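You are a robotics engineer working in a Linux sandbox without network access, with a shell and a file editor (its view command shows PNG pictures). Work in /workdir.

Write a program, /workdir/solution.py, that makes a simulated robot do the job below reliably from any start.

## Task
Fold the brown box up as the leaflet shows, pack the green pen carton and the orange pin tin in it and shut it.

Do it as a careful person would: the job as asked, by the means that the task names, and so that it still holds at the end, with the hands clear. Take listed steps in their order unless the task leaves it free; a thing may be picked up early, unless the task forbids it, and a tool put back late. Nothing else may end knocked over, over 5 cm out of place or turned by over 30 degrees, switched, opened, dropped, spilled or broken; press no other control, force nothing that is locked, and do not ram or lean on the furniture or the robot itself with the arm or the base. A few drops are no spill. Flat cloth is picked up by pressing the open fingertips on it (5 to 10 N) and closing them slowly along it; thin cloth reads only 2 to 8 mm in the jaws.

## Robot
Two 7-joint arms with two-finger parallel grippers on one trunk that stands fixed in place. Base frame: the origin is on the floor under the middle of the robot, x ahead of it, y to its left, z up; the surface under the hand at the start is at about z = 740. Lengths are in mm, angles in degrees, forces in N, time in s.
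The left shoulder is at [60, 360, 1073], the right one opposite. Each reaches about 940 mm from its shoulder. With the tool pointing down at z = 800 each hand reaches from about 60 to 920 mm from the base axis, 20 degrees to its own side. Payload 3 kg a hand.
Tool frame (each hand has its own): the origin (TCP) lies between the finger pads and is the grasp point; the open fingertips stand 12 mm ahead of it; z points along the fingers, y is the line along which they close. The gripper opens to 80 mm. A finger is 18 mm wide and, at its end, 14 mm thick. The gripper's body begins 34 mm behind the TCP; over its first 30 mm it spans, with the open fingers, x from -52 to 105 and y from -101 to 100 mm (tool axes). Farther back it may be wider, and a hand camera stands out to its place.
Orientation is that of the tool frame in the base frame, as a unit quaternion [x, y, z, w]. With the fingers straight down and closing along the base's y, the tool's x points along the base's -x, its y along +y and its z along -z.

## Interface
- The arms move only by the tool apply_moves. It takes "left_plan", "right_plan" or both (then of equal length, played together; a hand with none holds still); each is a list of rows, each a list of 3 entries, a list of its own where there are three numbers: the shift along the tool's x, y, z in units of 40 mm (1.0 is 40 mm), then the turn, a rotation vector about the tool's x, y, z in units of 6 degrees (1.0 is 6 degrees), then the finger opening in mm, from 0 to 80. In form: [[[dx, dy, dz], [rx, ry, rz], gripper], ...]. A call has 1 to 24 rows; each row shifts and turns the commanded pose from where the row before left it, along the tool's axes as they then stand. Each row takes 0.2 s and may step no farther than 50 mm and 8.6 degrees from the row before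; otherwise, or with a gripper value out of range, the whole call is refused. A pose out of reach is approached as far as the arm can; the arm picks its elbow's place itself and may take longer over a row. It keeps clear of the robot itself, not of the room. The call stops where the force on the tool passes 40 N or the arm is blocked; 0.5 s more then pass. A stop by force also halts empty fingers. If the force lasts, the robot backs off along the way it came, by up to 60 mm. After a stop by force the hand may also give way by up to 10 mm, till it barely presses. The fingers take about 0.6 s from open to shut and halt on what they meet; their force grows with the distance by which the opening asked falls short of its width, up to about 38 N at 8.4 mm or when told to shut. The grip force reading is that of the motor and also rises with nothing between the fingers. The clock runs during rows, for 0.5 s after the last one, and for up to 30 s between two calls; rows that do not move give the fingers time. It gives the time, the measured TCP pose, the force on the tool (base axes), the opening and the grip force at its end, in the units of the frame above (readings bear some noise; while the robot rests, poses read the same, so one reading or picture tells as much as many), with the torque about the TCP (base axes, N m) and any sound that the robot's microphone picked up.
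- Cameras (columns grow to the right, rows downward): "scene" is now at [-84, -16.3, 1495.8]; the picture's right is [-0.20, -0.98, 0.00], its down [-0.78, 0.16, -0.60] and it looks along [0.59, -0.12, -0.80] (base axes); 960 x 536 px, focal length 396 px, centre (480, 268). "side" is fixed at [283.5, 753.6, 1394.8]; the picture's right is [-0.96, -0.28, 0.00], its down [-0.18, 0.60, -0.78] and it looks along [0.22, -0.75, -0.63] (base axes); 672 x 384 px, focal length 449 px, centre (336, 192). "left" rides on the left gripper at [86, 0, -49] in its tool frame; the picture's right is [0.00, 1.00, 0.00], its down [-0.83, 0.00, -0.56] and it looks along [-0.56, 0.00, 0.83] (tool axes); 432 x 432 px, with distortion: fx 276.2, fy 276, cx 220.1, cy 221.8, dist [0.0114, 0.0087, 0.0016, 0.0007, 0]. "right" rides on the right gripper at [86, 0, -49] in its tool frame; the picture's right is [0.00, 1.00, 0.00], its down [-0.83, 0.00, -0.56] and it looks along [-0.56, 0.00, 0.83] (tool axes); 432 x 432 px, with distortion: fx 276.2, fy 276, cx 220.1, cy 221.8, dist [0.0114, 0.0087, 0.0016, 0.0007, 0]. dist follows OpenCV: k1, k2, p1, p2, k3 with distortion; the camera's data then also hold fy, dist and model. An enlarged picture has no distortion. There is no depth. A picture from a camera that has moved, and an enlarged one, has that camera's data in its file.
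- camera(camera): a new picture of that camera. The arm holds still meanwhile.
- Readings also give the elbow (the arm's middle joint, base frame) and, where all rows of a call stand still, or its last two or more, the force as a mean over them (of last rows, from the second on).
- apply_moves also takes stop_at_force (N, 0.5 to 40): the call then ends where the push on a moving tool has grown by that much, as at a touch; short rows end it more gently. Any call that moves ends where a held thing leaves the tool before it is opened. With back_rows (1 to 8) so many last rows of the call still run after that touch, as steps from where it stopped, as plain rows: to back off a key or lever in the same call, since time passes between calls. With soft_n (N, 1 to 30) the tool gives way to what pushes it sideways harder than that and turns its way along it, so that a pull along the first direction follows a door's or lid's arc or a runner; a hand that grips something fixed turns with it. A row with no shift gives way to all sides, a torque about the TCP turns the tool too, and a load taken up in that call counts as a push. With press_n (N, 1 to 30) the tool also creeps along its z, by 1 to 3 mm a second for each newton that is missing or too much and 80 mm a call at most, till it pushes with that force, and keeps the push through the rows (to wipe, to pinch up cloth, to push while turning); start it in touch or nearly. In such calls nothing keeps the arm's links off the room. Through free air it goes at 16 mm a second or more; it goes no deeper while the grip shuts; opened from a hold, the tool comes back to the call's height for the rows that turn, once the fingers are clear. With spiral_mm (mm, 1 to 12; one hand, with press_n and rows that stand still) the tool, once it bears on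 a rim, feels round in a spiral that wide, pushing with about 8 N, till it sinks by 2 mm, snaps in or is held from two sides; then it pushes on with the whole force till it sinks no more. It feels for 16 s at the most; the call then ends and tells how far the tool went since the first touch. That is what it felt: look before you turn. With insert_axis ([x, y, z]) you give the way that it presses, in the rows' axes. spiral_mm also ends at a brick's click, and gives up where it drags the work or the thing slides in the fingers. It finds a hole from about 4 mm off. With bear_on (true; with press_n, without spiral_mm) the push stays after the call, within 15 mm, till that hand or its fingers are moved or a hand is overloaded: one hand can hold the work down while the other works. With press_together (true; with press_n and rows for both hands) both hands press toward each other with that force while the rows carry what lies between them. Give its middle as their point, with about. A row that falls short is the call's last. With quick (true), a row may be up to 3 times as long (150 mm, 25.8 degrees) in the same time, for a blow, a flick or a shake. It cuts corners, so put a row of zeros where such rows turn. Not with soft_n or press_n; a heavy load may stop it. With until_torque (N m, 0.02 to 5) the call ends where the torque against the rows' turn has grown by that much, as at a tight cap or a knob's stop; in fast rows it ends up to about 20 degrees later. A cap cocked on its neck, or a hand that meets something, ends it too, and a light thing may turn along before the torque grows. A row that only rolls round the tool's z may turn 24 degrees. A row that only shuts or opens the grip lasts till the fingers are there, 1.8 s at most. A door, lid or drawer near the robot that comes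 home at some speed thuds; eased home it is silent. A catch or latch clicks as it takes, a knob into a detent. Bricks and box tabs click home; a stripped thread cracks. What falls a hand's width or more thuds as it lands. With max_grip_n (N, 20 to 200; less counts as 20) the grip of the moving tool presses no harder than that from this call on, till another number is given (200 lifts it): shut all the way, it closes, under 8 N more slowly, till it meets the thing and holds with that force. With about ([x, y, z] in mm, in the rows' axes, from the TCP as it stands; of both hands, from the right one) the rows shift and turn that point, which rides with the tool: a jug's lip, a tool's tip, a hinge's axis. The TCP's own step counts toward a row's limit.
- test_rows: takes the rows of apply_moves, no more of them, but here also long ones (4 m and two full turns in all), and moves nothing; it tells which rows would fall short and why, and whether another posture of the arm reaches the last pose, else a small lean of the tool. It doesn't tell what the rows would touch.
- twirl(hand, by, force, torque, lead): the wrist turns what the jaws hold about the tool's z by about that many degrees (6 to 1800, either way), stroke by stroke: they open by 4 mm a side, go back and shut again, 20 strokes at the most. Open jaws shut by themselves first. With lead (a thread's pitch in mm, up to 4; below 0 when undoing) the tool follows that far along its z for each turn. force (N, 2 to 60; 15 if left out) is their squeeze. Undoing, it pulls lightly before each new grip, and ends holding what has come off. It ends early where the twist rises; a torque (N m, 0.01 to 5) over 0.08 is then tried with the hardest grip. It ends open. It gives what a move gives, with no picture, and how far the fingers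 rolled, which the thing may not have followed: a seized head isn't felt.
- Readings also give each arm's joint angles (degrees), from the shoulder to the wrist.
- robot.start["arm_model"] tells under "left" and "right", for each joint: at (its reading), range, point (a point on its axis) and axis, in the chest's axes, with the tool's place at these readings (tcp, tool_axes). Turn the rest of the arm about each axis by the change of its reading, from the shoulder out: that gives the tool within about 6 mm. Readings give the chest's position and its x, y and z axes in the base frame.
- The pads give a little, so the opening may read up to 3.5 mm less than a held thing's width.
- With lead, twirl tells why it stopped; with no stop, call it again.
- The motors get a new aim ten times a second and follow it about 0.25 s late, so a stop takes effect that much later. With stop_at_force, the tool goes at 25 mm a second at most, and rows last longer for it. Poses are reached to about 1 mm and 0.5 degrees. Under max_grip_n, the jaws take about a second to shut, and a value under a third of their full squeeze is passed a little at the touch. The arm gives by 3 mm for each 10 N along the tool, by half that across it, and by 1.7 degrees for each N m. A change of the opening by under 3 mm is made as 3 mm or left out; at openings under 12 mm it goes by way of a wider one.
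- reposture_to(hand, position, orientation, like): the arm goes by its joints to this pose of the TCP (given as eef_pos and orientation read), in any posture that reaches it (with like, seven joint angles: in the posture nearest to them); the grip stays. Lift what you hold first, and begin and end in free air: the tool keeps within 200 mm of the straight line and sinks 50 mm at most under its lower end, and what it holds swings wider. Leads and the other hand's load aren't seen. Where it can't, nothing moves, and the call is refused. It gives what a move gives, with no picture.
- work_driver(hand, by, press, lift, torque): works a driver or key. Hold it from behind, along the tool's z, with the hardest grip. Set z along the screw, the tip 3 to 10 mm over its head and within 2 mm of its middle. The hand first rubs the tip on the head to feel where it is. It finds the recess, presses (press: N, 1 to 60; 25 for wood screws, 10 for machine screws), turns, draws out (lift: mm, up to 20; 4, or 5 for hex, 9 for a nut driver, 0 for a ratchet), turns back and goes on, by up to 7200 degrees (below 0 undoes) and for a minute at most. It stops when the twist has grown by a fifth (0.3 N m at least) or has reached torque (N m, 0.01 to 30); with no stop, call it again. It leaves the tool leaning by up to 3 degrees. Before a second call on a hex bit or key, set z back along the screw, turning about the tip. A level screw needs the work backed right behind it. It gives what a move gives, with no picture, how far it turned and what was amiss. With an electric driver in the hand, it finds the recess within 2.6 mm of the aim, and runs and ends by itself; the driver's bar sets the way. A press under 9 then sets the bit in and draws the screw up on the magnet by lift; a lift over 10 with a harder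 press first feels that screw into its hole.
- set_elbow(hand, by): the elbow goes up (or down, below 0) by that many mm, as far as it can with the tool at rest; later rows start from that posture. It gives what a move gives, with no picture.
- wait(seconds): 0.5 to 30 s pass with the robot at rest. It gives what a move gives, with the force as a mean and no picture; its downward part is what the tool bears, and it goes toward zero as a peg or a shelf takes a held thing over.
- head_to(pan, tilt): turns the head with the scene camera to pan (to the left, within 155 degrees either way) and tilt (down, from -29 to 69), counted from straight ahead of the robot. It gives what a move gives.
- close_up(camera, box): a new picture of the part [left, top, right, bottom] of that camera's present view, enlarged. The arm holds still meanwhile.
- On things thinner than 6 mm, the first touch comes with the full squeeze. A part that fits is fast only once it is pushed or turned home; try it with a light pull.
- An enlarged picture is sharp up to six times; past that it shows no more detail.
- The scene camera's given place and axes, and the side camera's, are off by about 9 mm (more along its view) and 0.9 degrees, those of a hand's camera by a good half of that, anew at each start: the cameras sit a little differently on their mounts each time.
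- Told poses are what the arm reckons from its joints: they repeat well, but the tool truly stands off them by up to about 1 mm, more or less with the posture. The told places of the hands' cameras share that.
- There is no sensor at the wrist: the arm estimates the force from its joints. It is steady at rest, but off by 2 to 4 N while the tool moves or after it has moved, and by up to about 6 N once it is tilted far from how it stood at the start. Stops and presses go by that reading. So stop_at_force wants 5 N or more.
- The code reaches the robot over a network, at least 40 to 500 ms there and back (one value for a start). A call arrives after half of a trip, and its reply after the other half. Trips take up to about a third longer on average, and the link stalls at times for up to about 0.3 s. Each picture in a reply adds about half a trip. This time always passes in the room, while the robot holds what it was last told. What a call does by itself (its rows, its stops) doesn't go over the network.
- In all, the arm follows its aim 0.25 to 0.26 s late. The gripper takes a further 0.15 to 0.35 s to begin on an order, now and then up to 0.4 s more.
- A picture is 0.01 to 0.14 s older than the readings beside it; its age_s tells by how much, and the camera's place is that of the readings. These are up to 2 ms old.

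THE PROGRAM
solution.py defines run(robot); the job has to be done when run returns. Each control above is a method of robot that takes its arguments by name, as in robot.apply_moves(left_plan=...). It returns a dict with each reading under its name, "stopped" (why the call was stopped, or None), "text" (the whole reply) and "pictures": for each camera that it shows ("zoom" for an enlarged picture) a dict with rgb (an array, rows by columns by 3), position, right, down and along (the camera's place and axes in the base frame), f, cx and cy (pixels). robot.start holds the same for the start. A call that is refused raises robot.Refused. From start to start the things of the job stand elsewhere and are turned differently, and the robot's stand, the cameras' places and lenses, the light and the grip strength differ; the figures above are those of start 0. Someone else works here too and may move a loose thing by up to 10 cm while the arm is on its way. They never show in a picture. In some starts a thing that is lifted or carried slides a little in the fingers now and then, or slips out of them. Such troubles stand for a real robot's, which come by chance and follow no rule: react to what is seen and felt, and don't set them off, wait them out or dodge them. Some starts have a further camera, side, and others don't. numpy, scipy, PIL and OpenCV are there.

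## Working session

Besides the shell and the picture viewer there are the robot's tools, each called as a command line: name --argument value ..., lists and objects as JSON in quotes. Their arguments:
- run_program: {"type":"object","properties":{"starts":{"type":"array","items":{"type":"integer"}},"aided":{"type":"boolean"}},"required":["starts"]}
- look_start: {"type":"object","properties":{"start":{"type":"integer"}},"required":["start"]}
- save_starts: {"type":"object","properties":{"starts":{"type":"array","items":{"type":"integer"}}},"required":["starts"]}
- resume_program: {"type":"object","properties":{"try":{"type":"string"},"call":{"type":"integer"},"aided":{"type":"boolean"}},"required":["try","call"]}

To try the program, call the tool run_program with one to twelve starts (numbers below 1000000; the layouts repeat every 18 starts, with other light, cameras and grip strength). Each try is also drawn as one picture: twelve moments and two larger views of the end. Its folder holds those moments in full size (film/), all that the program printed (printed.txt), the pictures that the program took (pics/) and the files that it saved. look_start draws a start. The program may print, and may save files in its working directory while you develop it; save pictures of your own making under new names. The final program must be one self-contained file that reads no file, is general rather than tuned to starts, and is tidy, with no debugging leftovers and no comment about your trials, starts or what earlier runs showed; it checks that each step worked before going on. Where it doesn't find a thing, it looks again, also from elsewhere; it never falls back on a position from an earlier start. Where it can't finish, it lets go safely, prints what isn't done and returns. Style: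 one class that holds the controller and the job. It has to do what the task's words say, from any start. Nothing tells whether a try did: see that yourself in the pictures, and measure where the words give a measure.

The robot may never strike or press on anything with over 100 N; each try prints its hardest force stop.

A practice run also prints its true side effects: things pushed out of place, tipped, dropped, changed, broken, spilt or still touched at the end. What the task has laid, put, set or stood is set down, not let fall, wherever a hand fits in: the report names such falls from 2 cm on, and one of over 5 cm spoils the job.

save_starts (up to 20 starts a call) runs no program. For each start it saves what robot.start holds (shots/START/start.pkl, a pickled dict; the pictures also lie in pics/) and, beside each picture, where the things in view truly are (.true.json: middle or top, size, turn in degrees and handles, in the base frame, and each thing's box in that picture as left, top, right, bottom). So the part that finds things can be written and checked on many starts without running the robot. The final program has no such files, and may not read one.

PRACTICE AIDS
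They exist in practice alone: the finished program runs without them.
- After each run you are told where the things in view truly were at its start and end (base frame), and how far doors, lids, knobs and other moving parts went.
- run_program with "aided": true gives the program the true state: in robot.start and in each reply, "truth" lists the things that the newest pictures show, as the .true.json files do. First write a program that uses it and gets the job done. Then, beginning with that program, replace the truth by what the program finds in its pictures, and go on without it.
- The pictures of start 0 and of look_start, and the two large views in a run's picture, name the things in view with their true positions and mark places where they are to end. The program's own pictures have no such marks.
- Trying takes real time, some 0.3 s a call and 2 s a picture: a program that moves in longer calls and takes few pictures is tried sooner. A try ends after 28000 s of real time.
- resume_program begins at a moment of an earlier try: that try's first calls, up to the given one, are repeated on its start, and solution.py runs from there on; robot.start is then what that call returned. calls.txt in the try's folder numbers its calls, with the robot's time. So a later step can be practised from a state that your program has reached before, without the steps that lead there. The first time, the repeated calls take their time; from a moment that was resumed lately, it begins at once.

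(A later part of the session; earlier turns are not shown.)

```bash
cd /workdir; cat src/b_move.py src/c_see.py
```

```text
class BoxJob:
    """The controller and the job.

    A move that is stopped raises InterruptedError, upon which the step is tried afresh from what is
    then seen. RuntimeError ends the job.
    """

    def __init__(self, robot):
        self.robot = robot
        self.now = robot.start
        self.aim = {hand: self.tcp(hand) for hand in HANDS}
        self.opening = dict.fromkeys(HANDS, 80.0)
        self.working = set()
        self.carrying = False
        self.clicks = 0
        self.mount = {camera: np.zeros(6) for camera in ("scene", *HANDS)}
        self.place = np.zeros(3)
        self.angle = {name: 0.0 for name in PANELS if name != "floor"}
        self.goods = {}
        self.clear = self.support = self.station = None
        self.dead_ends = []

    # ------------------------------------------------------------ moving

    def call(self, control, **arguments):
        reply = getattr(self.robot, control)(**arguments)
        self.now = {**self.now, **reply}
        self.clicks += reply["text"].count("click")
        return reply

    def wait(self, seconds):
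        self.call("wait", seconds=seconds)

    def tcp(self, hand):
        return pose(self.now[f"{hand}_eef_pos"], Rotation.from_quat(self.now[f"{hand}_orientation"]).as_matrix())

    def at(self, position, turn, place=None):
        """The TCP's pose that has the fingertips at a position in the box's frame, or in that of a place."""
        return frame(self.place if place is None else place) @ pose(position - TIP * turn[:, 2], turn)

    def in_box_frame(self, tcp):
        """The fingertips' position in the box's frame, and the hand's turn, for a pose of the TCP."""
        tool = np.linalg.inv(frame(self.place)) @ tcp
        return tool[:3, 3] + TIP * tool[:3, 2], tool[:3, :3]

    def tip(self, hand, measured=False):
        """Where in the box's frame the fingertips are told to be, or are, and how the hand is turned."""
        return self.in_box_frame(self.tcp(hand) if measured else self.aim[hand])

    def send(self, marks, feel):
        """Plays one row for each of these poses. Returns how many were done, and why no more."""
        for first in range(0, len(next(iter(marks.values()))), 24):
            arguments = {"stop_at_force": feel} if feel else {}
            for hand, poses in marks.items():
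                poses = [self.aim[hand], *poses[first:first + 24]]
                arguments[f"{hand}_plan"] = [row(a, b, self.opening[hand]) for a, b in zip(poses, poses[1:])]
                self.aim[hand] = poses[-1]
            reply = self.call("apply_moves", **arguments)
            if reply["stopped"]:
                self.aim = {hand: self.tcp(hand) for hand in HANDS}
                return first + int(re.search(r"row (\d+)|$", reply["stopped"])[1] or 1) - 1, reply["stopped"]
            for hand in marks:
                if f"{hand} hand out of reach" in reply["text"] and apart(self.aim[hand], self.tcp(hand))[0] > 8:
                    goal, self.aim[hand] = self.aim[hand], self.tcp(hand)
                    if goal[2, 3] < TABLE + 120:
                        self.dead_ends.append((self.station, self.place))
                        return first, f"the {hand} hand falls short"
        return 0, None

    def play(self, paths, step=30.0, turn=7.0, hold=0, feel=None):
        """Moves hands through their poses together; with feel (N), tells whether a touch ended it.

        The move goes on after card has slid between the fingers, which is reported as a thing let go.
        A slow move also goes on after a jolt or two, as card that snaps over gives them.
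        """
        jolts = 2 if step <= 8 else 0
        for _ in range(8):
            aims, marks = dict(self.aim), {hand: [self.aim[hand]] for hand in paths}
            for goals in zip(*paths.values()):
                legs = [(marks[hand][-1], goal) for hand, goal in zip(paths, goals)]
                count = int(np.ceil(max(1, np.max([np.divide(apart(*leg), (step, turn)) for leg in legs]) - 1e-6)))
                for hand, leg in zip(paths, legs):
                    marks[hand] += [between(*leg, (i + 1) / count) for i in range(count)]
            marks = {hand: poses[1:] + poses[-1:] * hold for hand, poses in marks.items()}
            done, stopped = self.send(marks, feel)
            if not stopped or (feel and "force" in stopped):
                return bool(stopped)
            if jolts and "force" in stopped:
                jolts, done = jolts - 1, max(0, done - 2)
            elif self.carrying or "held thing" not in stopped:
                break
            count = len(next(iter(marks.values())))
            paths, hold = {hand: marks.get(hand, [aims[hand]] * count)[done:] for hand in HANDS}, 0
        raise InterruptedError(stopped)

    def move(self, hand, *poses, opening=None, **how):
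        if opening is not None:
            self.opening[hand] = opening
        return self.play({hand: poses or [self.aim[hand]]}, **how)

    def grip(self, hand, opening):
        opens = opening > self.opening[hand]
        self.move(hand, opening=opening, hold=4)
        if opens:
            self.aim[hand] = self.tcp(hand)

    def rise(self, hand, height=90.0):
        position, turn = self.tip(hand)
        if position[2] < height - 1:
            self.move(hand, self.at([*position[:2], height], turn), step=25)
        if apart(self.aim[hand], self.tcp(hand))[0] > 2.5:
            self.aim[hand] = self.tcp(hand)

    def hop(self, hand, position, turn, opening=None, over=85.0, place=None):
        """Up, across and down to a position. A hand that comes from its parking place sets its elbow out."""
        if hand not in self.working:
            above = self.at([*position[:2], max(position[2], 200)], turn, place)
            self.move(hand, above, step=45, turn=8.5)
            self.set_elbow(hand, above)
            self.working.add(hand)
        self.rise(hand, over)
        self.move(hand, self.at([*position[:2], max(position[2], over)], turn, place), self.at(position, turn, place),
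                  opening=opening, step=40, turn=8.5)

    def set_elbow(self, hand, goal):
        """Takes the posture with the elbow outward, which leaves the other arm the most room."""
        x, y = goal[:2, 3] - SHOULDER[hand]
        bearing = -OUTWARD[hand] * np.degrees(np.arctan2(y, x))
        yaw = -OUTWARD[hand] * np.degrees(np.arctan2(-goal[1, 0], -goal[0, 0]))
        joints = np.array([np.interp(np.hypot(x, y), ELBOW_OUT_AT, ends) for ends in ELBOW_OUT.T])
        joints[[0, 6]] += bearing, bearing - yaw
        with suppress(self.robot.Refused):
            self.call("reposture_to", hand=hand, position=goal[:3, 3].tolist(), like=joints.tolist(),
                      orientation=Rotation.from_matrix(goal[:3, :3]).as_quat().tolist())
        self.aim[hand] = self.tcp(hand)

    def park(self, *hands):
        hands = [hand for hand in hands if apart(self.aim[hand], PARKED[hand])[0] > 20]
        for hand in hands:
            if self.now[f"{hand}_opening"] > self.opening[hand] + 2:
                self.grip(hand, min(80, self.now[f"{hand}_opening"] + 30))
            self.rise(hand, 200)
            self.working.discard(hand)
        if hands:
            self.play({hand: [PARKED[hand]] for hand in hands}, step=45, turn=8.5)

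    def withdraw(self):
        """Lets go, and draws both hands back along their fingers and away."""
        for hand in sorted(self.working, reverse=True):
            with suppress(InterruptedError):
                self.grip(hand, min(80, max(self.opening[hand], self.now[f"{hand}_opening"] + 16)))
            with suppress(InterruptedError):
                self.move(hand, self.aim[hand] @ pose([0, 0, -35]), step=12)
                self.grip(hand, 80)
                self.move(hand, self.aim[hand] @ pose([0, 0, -25]), step=12)
        for hand in HANDS:
            with suppress(InterruptedError):
                self.park(hand)

    def touch(self, hand, height):
        """Lowers the fingertips onto what is expected at this height, and tells where they meet it."""
        position, turn = self.tip(hand)
        depths = (4, 2.8, 1.7, 0.7, -0.3, -1.3, -2.3)
        self.move(hand, *(self.at([*position[:2], height + depth], turn) for depth in depths), step=8)
        level = self.tip(hand, measured=True)[0][2]
        if level > height + 5:
            raise InterruptedError("the fingers can't get down")
        return level

    def hold(self, hand, position, turn, opening=80, depth=6.5, over=85.0):
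        """Holds the card down with the fingertips, by aiming this far below the touch."""
        self.hop(hand, position + 10 * EZ, turn, opening, over)
        self.move(hand, self.at([*position[:2], self.touch(hand, position[2]) - depth], turn), step=1.2)

    # ------------------------------------------------------------ seeing

    def picture(self, camera):
        return develop(camera, self.call("camera", camera=camera)["pictures"][camera])

    def camera_pose(self, view):
        mount = self.mount[view.camera]
        return view.pose @ pose(mount[:3], rot(mount[3:], 1))

    def project(self, view, points):
        camera = self.camera_pose(view)
        rays = (points - camera[:3, 3]) @ camera[:3, :3] @ view.lens.T
        return rays[..., :2] / np.maximum(rays[..., 2:], 20)

    def from_above(self, view, image):
        """An image as it falls on the map of the table."""
        pixels = self.project(view, np.dstack([MAP_POINTS, empty_map() + TABLE])).astype(np.float32)
        return cv2.remap(image.astype(np.float32), pixels[..., 0], pixels[..., 1], cv2.INTER_LINEAR)

    def silhouette(self, view):
        canvas = np.zeros(view.card.shape, np.uint8)
        for name, transform in panel_frames(self.place, self.angle).items():
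            paint(canvas, self.project(view, carried(transform, PANELS[name].solid)))
        return canvas

    def rims(self, view, names):
        """Points on these panels' rims: their panel, their place on it, their pixel and its outward normal."""
        frames, found = panel_frames(self.place, self.angle), []
        for name in names:
            points, along, outward = PANELS[name].rim.transpose(1, 0, 2)
            middle, ahead, beyond, above = (self.project(view, carried(frames[name], points + shift))
                                            for shift in (0, along, outward, EZ))
            normals = (ahead - middle)[:, ::-1] * (1, -1)
            normals *= (np.sign(((beyond - middle) * normals).sum(1)) / (np.hypot(*normals.T) + 1e-9))[:, None]
            points = points + np.sign(((above - middle) * normals).sum(1))[:, None] * CARD / 2 * EZ
            pixels = self.project(view, carried(frames[name], points))
            shown = np.all((pixels > 5) & (pixels < np.array(view.card.shape[::-1]) - 6), 1)
            found.append([part[shown] for part in (np.full(len(points), list(PANELS).index(name)),
                                                   points, pixels, normals)])
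        return [np.concatenate(parts) for parts in zip(*found)]

    def contour(self, view):
        """Those rim points that lie on the box's silhouette."""
        rims, covered = self.rims(view, PANELS), self.silhouette(view)
        outer = sum(sample(covered, rims[2] + out * rims[3]) for out in (2.5, 5)) < 0.5
        return [part[outer] for part in rims]

    def likeness(self, view, names=()):
        """How well the model covers the brown in a picture, and these panels' rims lie on edges."""
        score = float((self.silhouette(view) * view.vote).sum())
        if names:
            _, _, pixels, normals = self.rims(view, names)
            contrast = abs(sample(view.light, pixels + 3 * normals) - sample(view.light, pixels - 3 * normals))
            score += 60 * np.minimum(contrast, 0.4).sum()
        return score

    def scan(self, view, names):
        """Tries every angle of each of these panels and keeps the best."""
        def score(angles):
            self.angle.update(angles)
            return self.likeness(view, list(angles))

        for name in names:
            options = [{name: angle} for angle in np.arange(-42 if "ear" in name else 0, 91 if "wall" in name else 136, 3.0)]
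            if name.endswith("side"):  # folding a side far over bends its ears outward
                options = [{name: angle, **{name.replace("side", f"{end} ear"): bend * (angle > 60) for end in ENDS}}
                           for angle, bend in product(np.arange(0, 112, 3.0), (-10, -20, -30))]
            if name == "lid":
                options = [{"back wall": wall, name: lid} for wall, lid in product(np.arange(0, 91, 5.0), range(0, 96, 5))
                           if lid < wall + 20]
            if name == "front wall":
                options = [{name: wall, "wall top": 0.25 * curl, "inner wall": 0.75 * curl}
                           for wall, curl in product(np.arange(0, 91, 3.0), range(0, 181, 6))]
            self.angle.update(max(options, key=score))

    def placed(self, owners, points):
        """Points, each given on its own panel, in the base frame."""
        frames = panel_frames(self.place, self.angle)
        frames = np.array([frames[name] for name in PANELS])[owners]
        return np.einsum("nij,nj->ni", frames[:, :3, :3], points) + frames[:, :3, 3]

    def align(self, view, names=(), width=4):
        """Takes the nearby place that has the most of the outline on edges, leaving out what hangs on these panels."""
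        owners, points, _, normals = self.contour(view)
        steady = np.array([not hangs_on(name, names) for name in PANELS])[owners]
        points = carried(np.linalg.inv(frame(self.place)), self.placed(owners, points)[steady])
        places = self.place + NEARBY
        pixels = self.project(view, np.insert(spread(places, points), 2, points[:, 2] + TABLE, axis=2))
        inside, outside = (sample(view.vote, pixels + out * normals[steady]) for out in (-width, width))
        self.place = places[np.argmax((inside - outside).sum(1) - 0.15 * shifted(places, self.place))]

    def fit(self, views, cameras=()):
        """Fits the box's place, its bent creases and these cameras' mounts to the card's edges."""
        bent = [name for name, angle in self.angle.items() if angle or self.angle.get(PANELS[name].parent, 0) > 45]
        values = np.concatenate([self.place, [self.angle[name] for name in bent], *map(self.mount.get, cameras)])
        expected = np.append(values[:3 + len(bent)], np.zeros(6 * len(cameras)))
        trust = 1 / np.array([200, 200, 60] + [4] * len(bent) + [6, 6, 15, 0.6, 0.6, 0.6] * len(cameras)) ** 2

        def adopt(values):
            self.place = values[:3]
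            self.angle.update(zip(bent, values[3:]))
            self.mount.update(zip(cameras, values[3 + len(bent):].reshape(-1, 6)))

        def errors(values):
            adopt(values)
            return np.concatenate([((self.project(view, self.placed(owners, points)) - pixels) * normals).sum(1)
                                   for view, owners, points, pixels, normals in edges])

        for reach in (30, 20, 12, 8, 5, 4) if cameras else (14, 9, 6, 4, 4):
            edges = []
            for view in views:
                owners, points, pixels, normals = self.contour(view)
                offsets, found = card_edges(view, pixels, normals, reach)
                edges.append((view, owners[found], points[found], (pixels + offsets[:, None] * normals)[found],
                              normals[found]))
            error, change = errors(values), np.zeros(len(values))
            slopes = np.array([(errors(values + 0.02 * unit) - error) / 0.02 for unit in np.eye(len(values))])
            for _ in range(8):
                weighted = slopes / (4 + 4 * (5 * (error + change @ slopes) / reach) ** 2) ** (1 if cameras else 1.5)
                change = -np.linalg.solve(weighted @ slopes.T + np.diag(trust),
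                                          weighted @ error + trust * (values - expected))
            values = values + change
            adopt(values)

    def agrees(self, view, tolerance=0.2):
        """Whether card lies just inside the model's silhouette and none just outside, where that can be seen."""
        _, _, pixels, normals = self.contour(view)
        inside, outside = (sample(view.vote, pixels + out * normals) for out in (-3, 3))
        right, wrong = ((inside > 0.5) & (outside < 0)).sum(), ((inside < -0.7) | (outside > 0.7)).sum()
        return right > 25 and wrong < tolerance * right

    def match(self, view, names=()):
        """Brings the model into line with a picture, after these panels were worked on."""
        expected = self.place
        self.align(view, names)
        for _ in range(2):
            self.scan(view, names)
            self.fit([view])
        return self.agrees(view, 0.4 if shifted(self.place, expected) < 8 else 0.2)

    def search(self, view):
        """Looks for the box, as it is now folded, all over the table."""
        votes, best = self.from_above(view, view.vote), (0, None)
        middle = np.array([450.0, 100.0])
        left, top = cells(middle).astype(int)
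        for yaw in range(-180, 180, 5):
            self.place = np.array([*middle, yaw])
            shape = self.from_above(view, self.silhouette(view))
            kernel = np.pad(2 * shape - cv2.dilate(shape, np.ones((13, 13))), 125)[top:top + 251, left:left + 251]
            scores = cv2.filter2D(votes, -1, kernel, borderType=cv2.BORDER_CONSTANT)
            if scores.max() > best[0]:
                best = scores.max(), np.array([*MAP_POINTS.reshape(-1, 2)[scores.argmax()], yaw])
        if best[1] is not None:
            self.place = best[1]
            self.match(view)
        return best[1] is not None

    def overview(self, pan=5):
        """A picture of the whole table, with the arms out of the way."""
        self.park(*HANDS)
        self.call("head_to", pan=pan, tilt=53)
        return self.picture("scene")

    def view_from(self, hand, position, turn, opening=80, place=None):
        self.hop(hand, np.array(position, float), turn, opening, over=position[2], place=place)
        return self.picture(hand)

    def look(self, hand, *names):
        """Measures the box with a hand's camera; if it isn't as expected, looks for it from afar first."""
        stand = (0, -115, 200) if hand == "right" else (0, 290 if self.angle["left back ear"] > 45 else 200, 200)
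        holder = self.working - {hand}
        for pan in (5, -15, 25, None):
            place, angles = self.place, dict(self.angle)
            view = self.view_from(hand, stand, ACROSS[hand], 0)
            if self.match(view, names):
                if holder - self.working:
                    raise InterruptedError("the other hand had to let go")
                return view
            self.place, self.angle = place, angles
            if pan is not None:
                view = self.overview(pan)
                if not self.match(view, names) and not self.search(view):
                    self.place, self.angle = place, angles
        raise RuntimeError("the box can't be made out")

    def calibrate(self, hand, overview):
        """Learns from the flat blank's outline how a hand's camera and the head's sit on their mounts."""
        side = OUTWARD[hand]
        views = [self.view_from(hand, (x, 68 + side * y, height), rot(EZ, -side * yaw) @ ALONG)
                 for x, y, height, yaw in ((0, 185, 260, 90), (30, 95, 160, 90), (-50, 60, 200, 0))]
        self.park(hand)
        self.align(views[0], width=10)
        self.fit([overview, *views], ["scene", hand])
        return all(map(self.agrees, [overview, *views]))

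    def find_blank(self):
        for pan in (5, -15, 25):
            self.mount = {camera: np.zeros(6) for camera in self.mount}
            view = self.overview(pan)
            if self.search(view) and all(self.calibrate(hand, view) for hand in HANDS):
                return True
        return False

    def spot(self, view, name):
        """The place of one of the goods in a picture, or None, and whether its whole outline fits there."""
        camera, solid = self.camera_pose(view), GOODS[name].solid
        mask = cv2.morphologyEx(view.masks[name].astype(np.uint8), cv2.MORPH_CLOSE, np.ones((5, 5)))
        fan = np.array([(rot(EZ, angle) @ EX)[:2] for angle in range(0, 360, 10)]).T

        def errors(place, pixels):
            excess = (self.project(view, carried(frame(place, 1), solid)) @ fan).max(0) - (pixels @ fan).max(0)
            return excess - np.clip(excess.mean(), -1, 2.5)

        best = (np.inf, None)
        for blob in sorted(cv2.findContours(mask, cv2.RETR_EXTERNAL, cv2.CHAIN_APPROX_NONE)[0], key=len)[-8:]:
            pixels = blob[:, 0].astype(float)
            rays = np.c_[pixels, np.ones(len(pixels))] @ np.linalg.inv(view.lens).T @ camera[:3, :3].T
            depths = (TABLE + 12 - camera[2, 3]) / np.minimum(rays[:, 2], -0.05)
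            middle, size, yaw = cv2.minAreaRect((camera[:3, 3] + depths[:, None] * rays)[:, :2].astype(np.float32))
            if min(size) < 15 or max(size) > 190 or sample(self.support, cells([middle]))[0] < -30:
                continue
            scale = depths.mean() / view.lens[0, 0]
            result = least_squares(errors, [*middle, yaw + 90 * (size[0] < size[1])], args=(pixels,),
                                   loss="soft_l1", max_nfev=30)
            misfit = np.sqrt(np.mean(result.fun ** 2)) * scale / (1.5 + scale)
            if misfit < best[0]:
                best = misfit, result.x
        return best[1], best[0] < 1

    def survey(self):
        """Maps the table top and what stands on it, and finds the goods."""
        view = self.overview()
        table = (self.from_above(view, view.table) > 0.5).astype(np.uint8)
        own, card = (self.from_above(view, image) > 0.3 for image in (self.silhouette(view), view.card))
        _, labels, stats, _ = cv2.connectedComponentsWithStats(cv2.morphologyEx(table, cv2.MORPH_OPEN, np.ones((5, 5))))
        large = [label for label in range(1, len(stats)) if stats[label, cv2.CC_STAT_AREA] > 1500]
        if not large:
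            return False
        top = paint(empty_map(), np.argwhere(np.isin(labels, large))[:, ::-1])
        self.support = -distance_to(top)
        for name in GOODS:
            place, _ = self.spot(view, name)
            if place is not None:
                self.goods[name] = place
                shape = paint(np.zeros(view.card.shape, np.uint8),
                              self.project(view, carried(frame(place), GOODS[name].solid)))
                own |= self.from_above(view, shape) > 0.5
        others = (self.support > 9) & (table == 0) & (distance_to(own) > np.where(card, 40, 12))
        self.clear = distance_to(cv2.morphologyEx(others.astype(np.uint8), cv2.MORPH_OPEN, np.ones((3, 3))))
        return True
```

```bash
cd /workdir; cat src/d_room.py
```

```text
    # ------------------------------------------------------------ making room

    def clearance(self, places, points):
        """How far points of a thing stay from what stands on the table; the leaflet leans back by half its height."""
        return sample(self.clear, cells(spread(places, points) - 0.5 * points[:, 2:] * (1, 0))).min(-1)

    def margin(self, name, places):
        """The least of clearance, support and reach that a step has with the box at these places."""
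        room = STATIONS[name]
        margins = [self.clearance(places, room.points), least(self.support, places, room.support)]
        wrists = [(hand, spread(places, [wrist])[..., 0, :]) for hand, wrist in room.wrists]
        margins += [reach_margin(hand, wrist) for hand, wrist in wrists]
        margins += [arm_margin(hand, wrist, point) for (hand, wrist), (other, point) in product(wrists, wrists)
                    if other != hand]
        margins += [shifted(places, place) - 50 for step, place in self.dead_ends if step == name]
        return np.min(margins, 0)

    def standing_sides(self):
        return [side for side in SIDES if self.angle[f"{side} side"] > 78]

    def route(self, names):
        """A place for the box for these steps and all later ones, with as few shifts as leave enough room."""
        names = [*names, *ORDER[ORDER.index(names[-1]) + 1:]]
        margins = [self.margin(name, PLACES) for name in names]
        place, route = self.place, {}
        for i, name in enumerate(names):
            for end in range(len(names), i, -1):
                shared = np.min(margins[i:end], 0)
                if shared[abs(PLACES[:, 2]) < 15].max() > 22:
                    break
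            movable = i > 0 or self.standing_sides()
            if movable and self.margin(name, place) < min(15, shared.max() - 6):
                effort = 0.03 * shifted(PLACES, place) + 0.4 * abs(PLACES[:, 2])
                place = PLACES[np.argmax(np.minimum(shared, 30) - effort)]
            route[name] = place
        return route

    def swept(self, route):
        """The distance map of the area that the card and the fingertips cover along a route."""
        area, previous = empty_map(), self.place
        for name, place in route.items():
            room = STATIONS[name]
            paint(area, cells(spread(place, room.points[room.points[:, 2] < 25])))
            paint(area, cells(spread([previous, place], room.outline).reshape(-1, 2)))
            previous = place
        return distance_to(area)

    def make_room(self, *names):
        """Puts goods that are in the way aside, and shifts the box to where the first of these steps can be done."""
        self.station = None
        for _ in range(3):
            route = self.route(names)
            for item in GOODS:
                if item in self.goods and least(self.swept(route), self.goods[item], GOODS[item].outline) < 5:
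                    self.insist(f"putting the {item} aside", lambda: self.put_aside(item, route))
            if np.array_equal(route[names[0]], self.place):
                break
            self.drag(route[names[0]])
        if self.margin(names[0], self.place) < -25:
            raise RuntimeError("there is no room to work")
        self.station = names[0]

    def pinch(self, hand, position, turn, thickness):
        self.hop(hand, position, turn, 40)
        self.grip(hand, thickness - 3)
        if not thickness - 2 < self.now[f"{hand}_opening"] < thickness + 5:
            raise InterruptedError("the wall isn't in the fingers")

    def drag(self, goal):
        """Slides the box by its front wall or, while that still lies flat, by a side wall."""
        grips = [("right", *FRONT_GRIP)] if self.clicks >= 2 else [
            (hand, np.array([SIDES[side] * HALF_X, 0, 30]), ACROSS[hand], CARD)
            for side, hand in product(self.standing_sides(), HANDS)]
        hand, position, turn, thickness = max(
            grips, key=lambda grip: reach_margin(grip[0], spread([self.place, goal], [grip[1]])).min())
        self.park(OTHER[hand])
        self.look(hand)
        self.pinch(hand, position, turn, thickness)
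        self.move(hand, self.at(position + EZ, turn), self.at(position + EZ, turn, goal), self.at(position, turn, goal),
                  step=10, turn=2, hold=2)
        self.place = goal
        self.grip(hand, 40)
        self.look(hand)

    # ------------------------------------------------------------ the goods

    def locate(self, name):
        """Measures one of the goods from right above it; if it isn't there, looks round for it."""
        elsewhere = [(0, -60, 260), (0, -260, 260), (180, -260, 260), (-120, -260, 260)]
        self.park("left")
        for stand in [None] * 4 + elsewhere + [None] * 3:
            if name in self.goods:
                x, y, _ = self.goods.pop(name)
                view = self.view_from("right", (0, 0, 120), ALONG, place=(x, y, 0))
                place, whole = self.spot(view, name)
                if place is not None:
                    self.goods[name] = place
                    if whole and np.hypot(place[0] - x, place[1] - y) < 30:
                        return place
            else:
                view = self.overview() if stand is None else self.view_from("right", stand, ALONG)
                place, _ = self.spot(view, name)
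                if place is not None:
                    self.goods[name] = place
        raise RuntimeError(f"the {name} can't be found")

    def grasp_margin(self, name, places, box):
        """How clear a hand on one of the goods stays of other things, of the other one and of the box's walls."""
        hull = hand_hull(GRASP_HEIGHT * EZ, ALONG, GOODS[name].width + 16)
        walls = paint(empty_map(), cells(spread(box, band(HALF_X + 3, -HALF_Y - 3, HALF_Y))))
        margins = [self.clearance(places, hull * (1, 1, 0.3)), reach_margin("right", places[:, :2])]
        if self.standing_sides() or box is not self.place:
            margins.append(least(distance_to(walls), places, hull[:8]))
        for other in self.goods.keys() - {name}:
            taken = distance_to(paint(empty_map(), cells(spread(self.goods[other], GOODS[other].outline))))
            margins.append(least(taken, places, np.vstack([GOODS[name].outline, hull[:4, :2]])) - 5)
        return np.min(margins, 0)

    def pick(self, name):
        """Takes one of the goods, just located, with the right hand."""
        x, y, yaw = self.goods[name]
        yaws = [(yaw + 45) % 180 - 45] if name == CARTON else range(-30, 121, 15)
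        places = np.array([(x, y, yaw) for yaw in yaws], float)
        place = places[np.argmax(np.minimum(self.grasp_margin(name, places, self.place), 20)
                                 - 0.02 * abs(places[:, 2] - 45))]
        inside = self.in_box(name, 0) and self.angle["front wall"] > 45
        self.hop("right", 32 * EZ, ALONG, GOODS[name].width + (10 if inside else 16), place=place)
        if self.move("right", self.at((13 if inside else GRASP_HEIGHT + 1) * EZ, ALONG, place), step=4, feel=12):
            raise InterruptedError("the fingers met something")
        self.grip("right", GOODS[name].width - 8)
        self.check_grip(name)

    def check_grip(self, name):
        if abs(self.now["right_opening"] - GOODS[name].width + 1.5) > 4:
            raise InterruptedError(f"the {name} isn't in the fingers")

    def put(self, name, place, height, over):
        """Carries what the right hand holds to a place and sets it down there."""
        self.carrying = True
        try:
            self.hop("right", (height + 14) * EZ, ALONG, over=over, place=place)
            self.check_grip(name)
        finally:
            self.carrying = False
            self.goods[name] = np.append(self.tcp("right")[:2, 3], 0)
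        self.move("right", self.at(height * EZ, ALONG, place), step=3, feel=10)
        self.goods[name] = np.array(place, float)
        self.grip("right", GOODS[name].width + 10)
        self.rise("right")

    def put_aside(self, name, route):
        area, outline = self.swept(route), GOODS[name].outline
        if least(area, self.locate(name), outline) >= 5:
            return True
        places = np.array(list(product(range(240, 800, 12), range(-420, int(route["lid"][1]) + 70, 12),
                                       range(-30, 121, 15))), float)
        room = np.min([least(area, places, outline) - 10, least(self.support, places, outline) - 10,
                       self.grasp_margin(name, places, route["lid"])], 0)
        effort = np.linalg.norm(places[:, :2] - self.goods[name][:2], axis=1)
        place = places[np.argmax(np.minimum(room, 20) - 0.02 * effort)]
        if np.linalg.norm(place[:2] - self.goods[name][:2]) > 15:
            self.pick(name)
            self.put(name, place, GRASP_HEIGHT + 0.5, over=80 if self.standing_sides() else 36)
        return np.linalg.norm(place[:2] - self.locate(name)[:2]) < 20

    def in_box(self, name, margin):
        """Whether one of the goods lies within the walls, by this margin."""
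        outline = np.c_[spread(self.goods[name], GOODS[name].outline), np.zeros(len(GOODS[name].outline))]
        x, y, _ = carried(np.linalg.inv(frame(self.place)), outline).T
        return abs(x).max() < 92 - margin and -76 + margin < y.min() and y.max() < 80 - margin

    def pack(self, name):
        """Lays one of the goods in the box: the carton toward the front, the tin behind it."""
        y, yaw = (-17, 0) if name == CARTON else (36, 90)
        self.look("right")
        self.locate(name)
        if not self.in_box(name, 5):
            self.pick(name)
            self.put(name, [*spread(self.place, [(0, y)])[0], self.place[2] + yaw], 13, over=80)
            self.locate(name)
        if self.in_box(name, 5):
            del self.goods[name]
        return name not in self.goods
```

```bash
cd /workdir; cat src/e_fold.py
```

```text
    # ------------------------------------------------------------ folding

    def insist(self, what, step, tries=5):
        """Repeats a step until it reports that it worked."""
        for _ in range(tries):
            try:
                if step():
                    return
            except InterruptedError:
                self.withdraw()
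        raise RuntimeError(f"{what} failed")

    def stand_back(self, hand):
        if hand in self.working:
            self.hop(hand, np.array([0, 290 if hand == "left" else -160, 200]), ACROSS[hand])

    def take_hold(self, hand, position, turn, opening=80, *names):
        """Puts one hand down on the card, then measures the box with the other."""
        place, other = self.place, OTHER[hand]
        self.stand_back(other)
        self.hold(hand, np.array(position, float), turn, opening)
        self.look(other, *names)
        if shifted(self.place, place) > 10:
            raise InterruptedError("the box has moved")

    def push_edge(self, hand, edge, out, turn, want):
        """Pushes the closed fingers against a flat card's edge till they lag by about so much.

        Returns where they are told to be, and the lag.
        """
        aim, lag = edge + out * THICK, 0.0
        self.hop(hand, aim + out * 5 + 8 * EZ, turn, 0, over=80)
        level = self.touch(hand, 0.3) - 0.1
        if level < -1.5:  # beyond the table's edge: the card gives the height
            self.move(hand, *(self.at(aim + out * shift + 9 * EZ, turn) for shift in (5, -10)), step=8)
            level = max(self.touch(hand, CARD) - 2.1, -1.0)
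            self.move(hand, *(self.at(aim + out * shift + 7 * EZ, turn) for shift in (-10, 5)), step=8)
        aim[2] = level
        self.move(hand, self.at(aim + out * 5, turn), step=2)
        for _ in range(3):
            aim = aim - out * min(8, 1.5 * (want - lag))
            self.move(hand, self.at(aim, turn), step=2)
            lag = (self.tip(hand, measured=True)[0] - aim) @ out
            if lag > 0.8 * want:
                break
        return aim, lag

    def lift(self, hand, name, turn, shift):
        """Raises a flat panel by friction on its edge, far enough for a fingertip to get under it."""
        part = PANELS[name]
        turn = rot(part.axis, -2) @ turn
        aim, lag = self.push_edge(hand, part.hinge + shift * EY + part.out * part.length, part.out, turn, 5.3)
        radius = part.out * (part.length - lag)
        pivot = aim - THICK * part.out - radius
        path = [(pivot + rot(part.axis, angle) @ radius + rot(part.axis, angle / 4) @ part.out * THICK,
                 rot(part.axis, angle / 4) @ turn) for angle in (1.5, 3, 5, *range(8, 49, 4))]
        self.move(hand, *(self.at(*point) for point in path), hold=5)
        position, leaning = path[-1]
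        self.move(hand, self.at(position + rot(part.axis, 48) @ part.out * (lag + 5), leaning),
                  self.at([*(aim + part.out * 13)[:2], position[2] + 5], turn), step=8)

    def fold(self, hand, name, top, shift, opening):
        """Bends a raised panel over to an angle and holds it there till the crease has set."""
        part, turn = PANELS[name], ACROSS[hand]
        hinge = part.hinge + shift * EY + CARD / 2 * EZ
        lead = part.out * (THICK if part.out[0] else WIDE / 2)
        under = np.clip(part.length * ray(self.angle[name] + 3)[2] - 3, 4, 10)

        def arc(angles, grip):
            for angle in angles:
                along, normal = rot(part.axis, angle) @ part.out, rot(part.axis, angle) @ EZ
                edge = hinge + along * (part.length - grip * (angle < 60)) - CARD / 2 * normal
                x, y, z = edge + lead - (under * EZ if angle < 60 else 12 * (EZ if angle < 90 else along))
                yield self.at(np.array([x, y, max(z, 3)]), turn)

        self.hop(hand, hinge + CARD / 2 * EZ + part.out * (part.length + 6) + lead, turn, opening)
        self.move(hand, *arc([*range(6, top, 7), top], 3), step=8)
        self.wait(5)
        self.move(hand, *arc(range(top, int(top * 0.43), -12), 0), step=14)

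    def stand_up(self, hand, name, enough, top, turn, shifts=(0, 0), opening=0):
        """Lifts and folds a panel until it stays up by enough; the shifts say where along y the fingers go."""
        for _ in range(2):
            if self.angle[name] < 25:
                self.lift(hand, name, turn, shifts[0])
                self.look(hand, name)
            if 8 < self.angle[name] <= enough:
                self.fold(hand, name, top, shifts[1], opening)
                self.look(hand, name)
        return self.angle[name] > enough

    def fold_side(self):
        """Folds one more side up: the first where the blank lies, by the hand that has the most room there."""
        flat = [side for side in SIDES if side not in self.standing_sides()]
        if not flat:
            return True
        side, hand = max(product(flat, HANDS if len(flat) > 1 else ["right"]),
                         key=lambda choice: min(self.margin(choice, self.place), 30) + 12 * (choice[1] == "right"))
        self.make_room((side, hand), *((other, "right") for other in flat if other != side), "front")
        name, m = f"{side} side", OUTWARD[hand]
        self.take_hold(OTHER[hand], (-(78 if len(flat) > 1 else 60) * SIDES[side], -95 * m, CARD), ALONG, 80, name)
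        return self.stand_up(hand, name, 78, 158, ACROSS[hand], (0, 55 * m))

    def fold_ear(self, hand, side, end):
        """Hooks an ear inward with one finger, then pinches it to its side wall till the crease has set."""
        name, k, m, turn = f"{side} {end} ear", SIDES[side], ENDS[end], ACROSS[hand]

        def at(x, y, opening=70, height=27, turn=turn):
            """The outer finger's pad, x inward from the ear's hinge and y toward the box's middle."""
            return self.at(np.array([k * (HALF_X - x - opening / 2), m * (78.3 - y), height]), turn)

        if self.angle[name] < 45:
            leaning = rot(EY, 3 * k) @ turn
            self.hop(hand, np.array([k * (HALF_X + 7), m * 120.3, 17]), leaning, 70)
            self.move(hand, *(at(x, y, 70, 17, leaning) for x, y in ((0, -42), (18, -42), (34, -34), (42, -20), (42, -10))),
                      step=10)
            self.move(hand, at(20, -40), at(0, -74), step=14)
        else:
            self.hop(hand, np.array([k * (HALF_X - 35), m * 152.3, 27]), turn, 70)
        self.move(hand, at(-42, -74), at(-42, -30), at(-38, 0), at(-36, 12), step=14)
        self.move(hand, at(-12, 20, 36), opening=36, step=4)
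        pinch = 19 if end == "front" else 14
        self.move(hand, at(-2, 24, pinch), opening=pinch, step=4)
        self.wait(4)
        self.move(hand, at(-3, 24, 40), opening=40, step=7)
        self.move(hand, at(-4, 24), opening=70, step=8)
        self.move(hand, at(-12, 24), at(-12, 24, height=85), step=25)
        self.look(hand, name)

    def fold_ears(self, end):
        names = [f"{side} {end} ear" for side in SIDES]
        if end == "front":
            self.make_room("front")
            self.take_hold("left", (0, 148, CARD), ALONG, 80, *names)
        else:
            self.make_room("back ears")
            self.take_hold("right", WALL_TOP, ACROSS["right"], 80, *names)
        for side, name in zip(SIDES, names):
            if self.angle[name] < 72:
                self.fold_ear("right" if end == "front" else "left", side, end)
        return all(self.angle[name] >= 72 for name in names)

    def front_stand(self, y, z, tilt, opening, leading=False):
        """The right hand in the plane of the front wall's roll: its outer finger's pad, or its inner finger's back."""
        turn = rot(EX, tilt)
        shift = -(opening / 2 + THICK) if leading else opening / 2
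        return self.at(np.array([0, y, z]) + shift * turn @ EY, turn @ ALONG)

    def on_inner_wall(self, wall, curl, radius, opening=0, tilt=24):
        """The right hand's leading fingertip on the inner wall, with the front wall raised and its top curled so far."""
        slope = wall + curl
        _, y, z = (np.array([0, -HALF_Y, CARD / 2]) + WALL * ray(180 - wall) + 6.8 * ray(180 - wall - curl / 3)
                   + radius * ray(180 - slope) + CARD / 2 * ray(270 - slope))
        return self.front_stand(y, z + THICK * max(0, ray(slope + tilt - 180)[2]), tilt, opening, leading=True)

    def slope(self):
        return self.angle["front wall"] + self.angle["wall top"] + self.angle["inner wall"]

    def lift_front_wall(self):
        """Raises the front wall's three panels by friction on the far edge, which sets the first crease."""
        length = -PANELS["inner wall"].solid[:, 1].min() - HALF_Y
        aim, lag = self.push_edge("right", -(HALF_Y + length) * EY, -EY, rot(EX, -2) @ ALONG, 3.4)
        radius = length - lag
        self.place = np.append(spread(self.place, [(0, aim[1] + THICK + radius + HALF_Y)])[0], self.place[2])

        def at(radius, angle, tilt):
            _, y, z = radius * ray(180 - angle)
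            return self.front_stand(y - HALF_Y, aim[2] + z, tilt, 0, leading=True)

        self.move("right", *(at(radius, angle, 0.35 * angle - 2) for angle in (1, 2, 3, 5, *range(8, 45, 4))))
        self.wait(2)
        self.move("right", at(radius, 36, 11), at(radius + 10, 28, 11), self.front_stand(-215, 25, 5, 0, True), step=12)

    def curl_front_wall(self):
        """Bends the inner wall up with a low, flat push, which sets its own crease, then raises the front wall."""
        self.hop("right", np.array([0, -222, 12]), ALONG, 0, over=25)
        for step, points in ((4, [(-203, 6, 4), (-191, 7, 4), (-190, 13, 4), (-188, 21, 5), (-185, 29, 6)]),
                             (1.2, [(-178, 32, 7), (-168, 32, 8)]),
                             (4, [(-154, 33, 12), (-141, 30, 20), (-133, 23, 24)])):
            self.move("right", *(self.front_stand(y, z, tilt, 0, leading=True) for y, z, tilt in points), step=step)
        self.wait(3)
        self.move("right", *(self.on_inner_wall(wall, curl, 18)
                             for wall, curl in ((8, 103), (20, 90), (35, 80), (50, 76), (65, 74), (80, 72))), step=5)
        self.wait(2)
        self.move("right", *(self.on_inner_wall(wall, 60, 20) for wall in (60, 40, 25)), step=10)

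    def roll_front_wall(self):
        """The outer finger holds the curled wall upright, while the other sweeps its inner wall down behind the ears."""
        self.hop("right", np.array([0, -200, 40]), rot(EX, 24) @ ALONG, 50)
        self.move("right", *(self.on_inner_wall(wall, 56, radius, 50, tilt)
                             for wall, radius, tilt in ((25, 20, 24), (45, 22, 33), (65, 24, 42))), step=6, turn=2.5)
        for y, z, tilt, opening in ((-112, 35, 46, 50), (-98, 42, 48, 50), (-86, 44, 45, 50), (-85.5, 42, 30, 46),
                                    (-85.5, 35, 14, 42), (-85, 28, 5, 39), (-84, 26, 0, 35)):
            goal = self.front_stand(y, z, tilt, opening)
            self.move("right", goal, opening=opening, step=3, turn=2.5, hold=1)
            if apart(goal, self.tcp("right"))[0] > 6.5:
                raise InterruptedError("the inner wall has caught on the ears")

    def seat_front_wall(self):
        """Pinches the doubled wall, then bears on it with the palm while the inner finger guides its tabs home."""
        def go(y, z, opening, tilt=0):
            turn = rot(EX, tilt) @ ALONG
            self.move("right", self.at([0, y, z + PALM] + PALM * turn[:, 2], turn),
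                      opening=opening, step=1.5, turn=1.5, hold=2)

        for point in ((-70.5, 25, 29), (-74, 25, 22), (-76, 22, 14)):
            go(*point)
        for _ in range(4):
            go(-78.5, 20, 0)
            if self.now["right_opening"] < 2 * CARD + 1:
                raise InterruptedError("the wall isn't in the fingers")
            for _ in range(3):
                if self.now["right_opening"] > 3 * CARD + 1:  # the tabs stick on the floor; a roll lifts them
                    go(-83, 22, 0, 12)
                    go(-78.5, 22, 0)
            middle, height = self.tip("right", measured=True)[0][1], 10
            go(middle, 20, 13)
            go(middle, height, 13)
            for tilt in (-4.5, -4.5, -4.5, -6, -3):
                go(middle, height, 13, tilt)
                height = np.clip(height - min(4.5, (30 - self.now["right_contact_force"][2]) / 2.5), -3, 10)
            if self.clicks >= 2:
                return self.wait(3)
            go(middle, 20, 13)

    def fold_front_wall(self):
        name = "front wall"
        self.make_room("front")
        self.take_hold("left", (0, 148, CARD), ALONG, 80, name)
        if self.slope() < 40:
            self.lift_front_wall()
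            self.curl_front_wall()
            self.look("right", name)
        if self.slope() < 40:
            return False
        try:
            if self.angle[name] < 80:
                self.roll_front_wall()
            else:
                self.hop("right", np.array([0, -70, 26]), ALONG, 40)
            self.seat_front_wall()
        finally:
            self.grip("right", 80)  # the inner wall may spring up, and would wedge itself between the fingers
        self.look("right", name)
        if self.clicks < 2 or self.angle[name] < 80:
            return False
        self.angle.update({part: 90.0 for part in PANELS if part.endswith((name, "top", "inner wall", "side", "front ear"))})
        return True

    def hold_lid(self, name):
        self.make_room(name)
        self.take_hold("right", *LID_HOLD, name)

    def fold_flap(self):
        """The flap stays short of square, as its spring against the front wall is what keeps the lid shut."""
        self.hold_lid("lid flap")
        return self.stand_up("left", "lid flap", 50, 112, ALONG, opening=50)

    def fold_wing(self, side):
        name = f"{side} lid wing"
        self.hold_lid(name)
        return self.stand_up("left", name, 86, 165, ACROSS["left"], (0, 8))

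    def behind_lid(self, angle, opening):
        """The left hand, leaning back, with the back of its leading finger on the lid's outer face."""
        turn = rot(EX, -30) @ ALONG
        if angle <= 60:
            point = 209 * ray(angle) + 15 * turn[:, 2]
        else:
            wall = min(angle, 100) - np.clip((angle - 60) / 2, 0, 10)
            inset = 15 + (max(0, angle - 100) * 0.9 if opening else 0)
            point = WALL * ray(wall) + (LID + 0.8 - inset) * ray(angle) + CARD / 2 * ray(angle - 90)
        return self.at(point + [0, HALF_Y, CARD / 2] + turn[:, 1] * (opening / 2 + THICK), turn)

    def get_behind_lid(self, angle, opening):
        position, turn = self.in_box_frame(self.behind_lid(angle, opening))
        self.hop("left", position + 60 * EY, turn, opening, over=200)
        self.move("left", self.at(position, turn), step=20)

    def fold_back_wall(self):
        """Lifts the lid by its flap, then pushes it upright from behind, while the other hand holds the tray."""
        def on_flap(angle, off=0):
            tilt = angle * 45 / 70 - 10
            return self.at((WALL + LID + min(angle / 4, 3)) * ray(angle) + (14 + off) * ray(90 + tilt)
                           + [0, HALF_Y, CARD / 2], rot(EX, tilt) @ ALONG)

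        self.make_room("lid")
        self.park("left")
        self.look("right", "back wall")
        self.pinch("right", *FRONT_GRIP)
        self.look("left", "back wall")
        if self.angle["back wall"] < 15:
            self.hop("left", np.array([0, 289.7, 90]), ALONG, 56)
            self.move("left", on_flap(0, 50), on_flap(0), step=12)
            self.grip("left", 0)
            self.move("left", *(on_flap(angle) for angle in range(0, 71, 5)), step=18)
            self.wait(3)
            self.move("left", *(on_flap(angle) for angle in range(70, 34, -5)), step=18)
            self.grip("left", 56)
            self.move("left", on_flap(35, 60))
        self.get_behind_lid(20, 0)
        self.move("left", *(self.behind_lid(angle, 0) for angle in range(25, 111, 5)), step=20)
        self.wait(3)
        self.move("left", *(self.behind_lid(angle, 0) for angle in range(105, 19, -5)), step=20)
        position, turn = self.tip("left")
        self.move("left", self.at(position + 50 * EY, turn))
        self.look("left", "back wall")
        self.park("left")
        self.grip("right", 40)
        return self.angle["back wall"] > 15

    def astride_lid(self, angle, gap=1):
        """The open left hand with one finger behind the back wall and the other pressing the lid to an angle."""
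        turn, slope = rot(EX, -30) @ ALONG, np.radians(180 - angle)
        y = HALF_Y + CARD / 2 + gap - 80 * turn[1, 1]
        z = max(WALL + CARD / 2 + CARD / 2 / np.cos(slope) + (HALF_Y - y + back * turn[1, 1]) * np.tan(slope)
                + back * turn[2, 1] for back in (0, THICK))
        return self.at(np.array([0, y, z]) + 40 * turn[:, 1], turn)

    def on_flap(self, lid, flap, lean, radius=29, off=0):
        """The right hand's fingertips against the flap's outer face."""
        turn = rot(EX, lean) @ ACROSS["right"]
        return self.at([0, HALF_Y - off, WALL + CARD / 2] + LID * ray(lid) + radius * ray(lid + flap)
                       + CARD / 2 * ray(lid + flap - 90) + WIDE / 2 * turn[:, 0], turn)

    def tuck_lid(self):
        """The left hand brings the lid over, while the right holds the tray and then steers the flap in."""
        turn = rot(EX, 45) @ ACROSS["right"]
        self.hold("right", WALL_TOP - WIDE / 2 * turn[:, 0], turn, 60, depth=5, over=100)
        first = int(np.clip(self.angle["back wall"] + 0.7 * self.angle["lid"] - 10, 20, 100))
        self.get_behind_lid(first, 80)
        self.move("left", *(self.behind_lid(angle, 80) for angle in range(first, 101, 5)), step=18)
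        self.move("left", *(self.behind_lid(angle, 80) for angle in range(103, 143, 3)), self.astride_lid(143), step=10)
        position, turn = self.tip("right")
        self.move("right", self.at(position + 7 * EZ, turn), self.at(position + [0, -50, 10], turn), step=10)
        self.move("left", *(self.astride_lid(angle) for angle in (146, 150, 155, 159)), step=4)
        self.move("right", self.on_flap(159, 45, 40, off=45), self.on_flap(159, 45, 40, off=15), step=15)
        self.move("right", *(self.on_flap(159, flap, max(25, 53.5 - 0.3 * flap)) for flap in range(45, 109, 9)), step=4)
        self.play({"left": [self.astride_lid(angle) for angle in range(160, 168)],
                   "right": [self.on_flap(160 + i, 108, 25, 29 - i / 2) for i in range(8)]}, step=3)
        position, turn = self.tip("right")
        self.move("right", self.at(position + [0, -12, 2], turn), self.at(position + [0, -60, 20], turn), step=8)

    def shut(self):
        """Tucks the lid's flap in behind the front wall and presses the lid home."""
        self.make_room("lid")
        self.stand_back("right")
        self.look("left", "back wall", "lid")
        if self.angle["back wall"] + self.angle["lid"] < 15 and not self.fold_back_wall():
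            return False
        self.look("right")
        if self.angle["back wall"] + self.angle["lid"] < 162:
            self.tuck_lid()
        else:
            self.hop("left", *self.in_box_frame(self.astride_lid(150, 20)), 80, over=200)
        self.move("left", *(self.astride_lid(angle) for angle in range(168, 183, 2)), step=3)
        self.wait(3)
        self.move("left", self.astride_lid(180, 3), self.astride_lid(170, 6), self.astride_lid(150, 20), step=5)
        self.park("left")
        self.angle.update({"back wall": 89.0, "lid": 91.0, "lid flap": 86.0})
        view = self.look("right", "lid")
        hidden = (view.masks[CARTON] & self.silhouette(view)).sum() < 300
        return hidden and self.angle["back wall"] > 80 and self.angle["back wall"] + self.angle["lid"] > 172

    # ------------------------------------------------------------ the job

    def steps(self):
        steps = [("finding the blank", self.find_blank), ("surveying the table", self.survey)]
        steps += [("folding one side up", self.fold_side), ("folding the other side up", self.fold_side)]
        steps += [("folding the front ears in", lambda: self.fold_ears("front")),
                  ("rolling the front wall over them", self.fold_front_wall),
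                  ("folding the back ears in", lambda: self.fold_ears("back")),
                  ("folding the lid's flap", self.fold_flap)]
        steps += [(f"folding the lid's {side} wing", lambda side=side: self.fold_wing(side)) for side in SIDES]
        steps += [("folding the back wall up", self.fold_back_wall)]
        steps += [(f"packing the {name}", lambda name=name: self.pack(name)) for name in GOODS]
        return steps + [("shutting the lid", self.shut)]

    def run(self):
        steps = self.steps()
        try:
            while steps:
                self.insist(*steps[0])
                steps.pop(0)
            self.park(*HANDS)
            print("The box is folded, packed and shut.")
        except (RuntimeError, InterruptedError, self.robot.Refused) as trouble:
            self.withdraw()
            print(f"Stopped: {trouble}. Not done: {'; '.join(what for what, _ in steps)}.")


def run(robot):
    BoxJob(robot).run()
```

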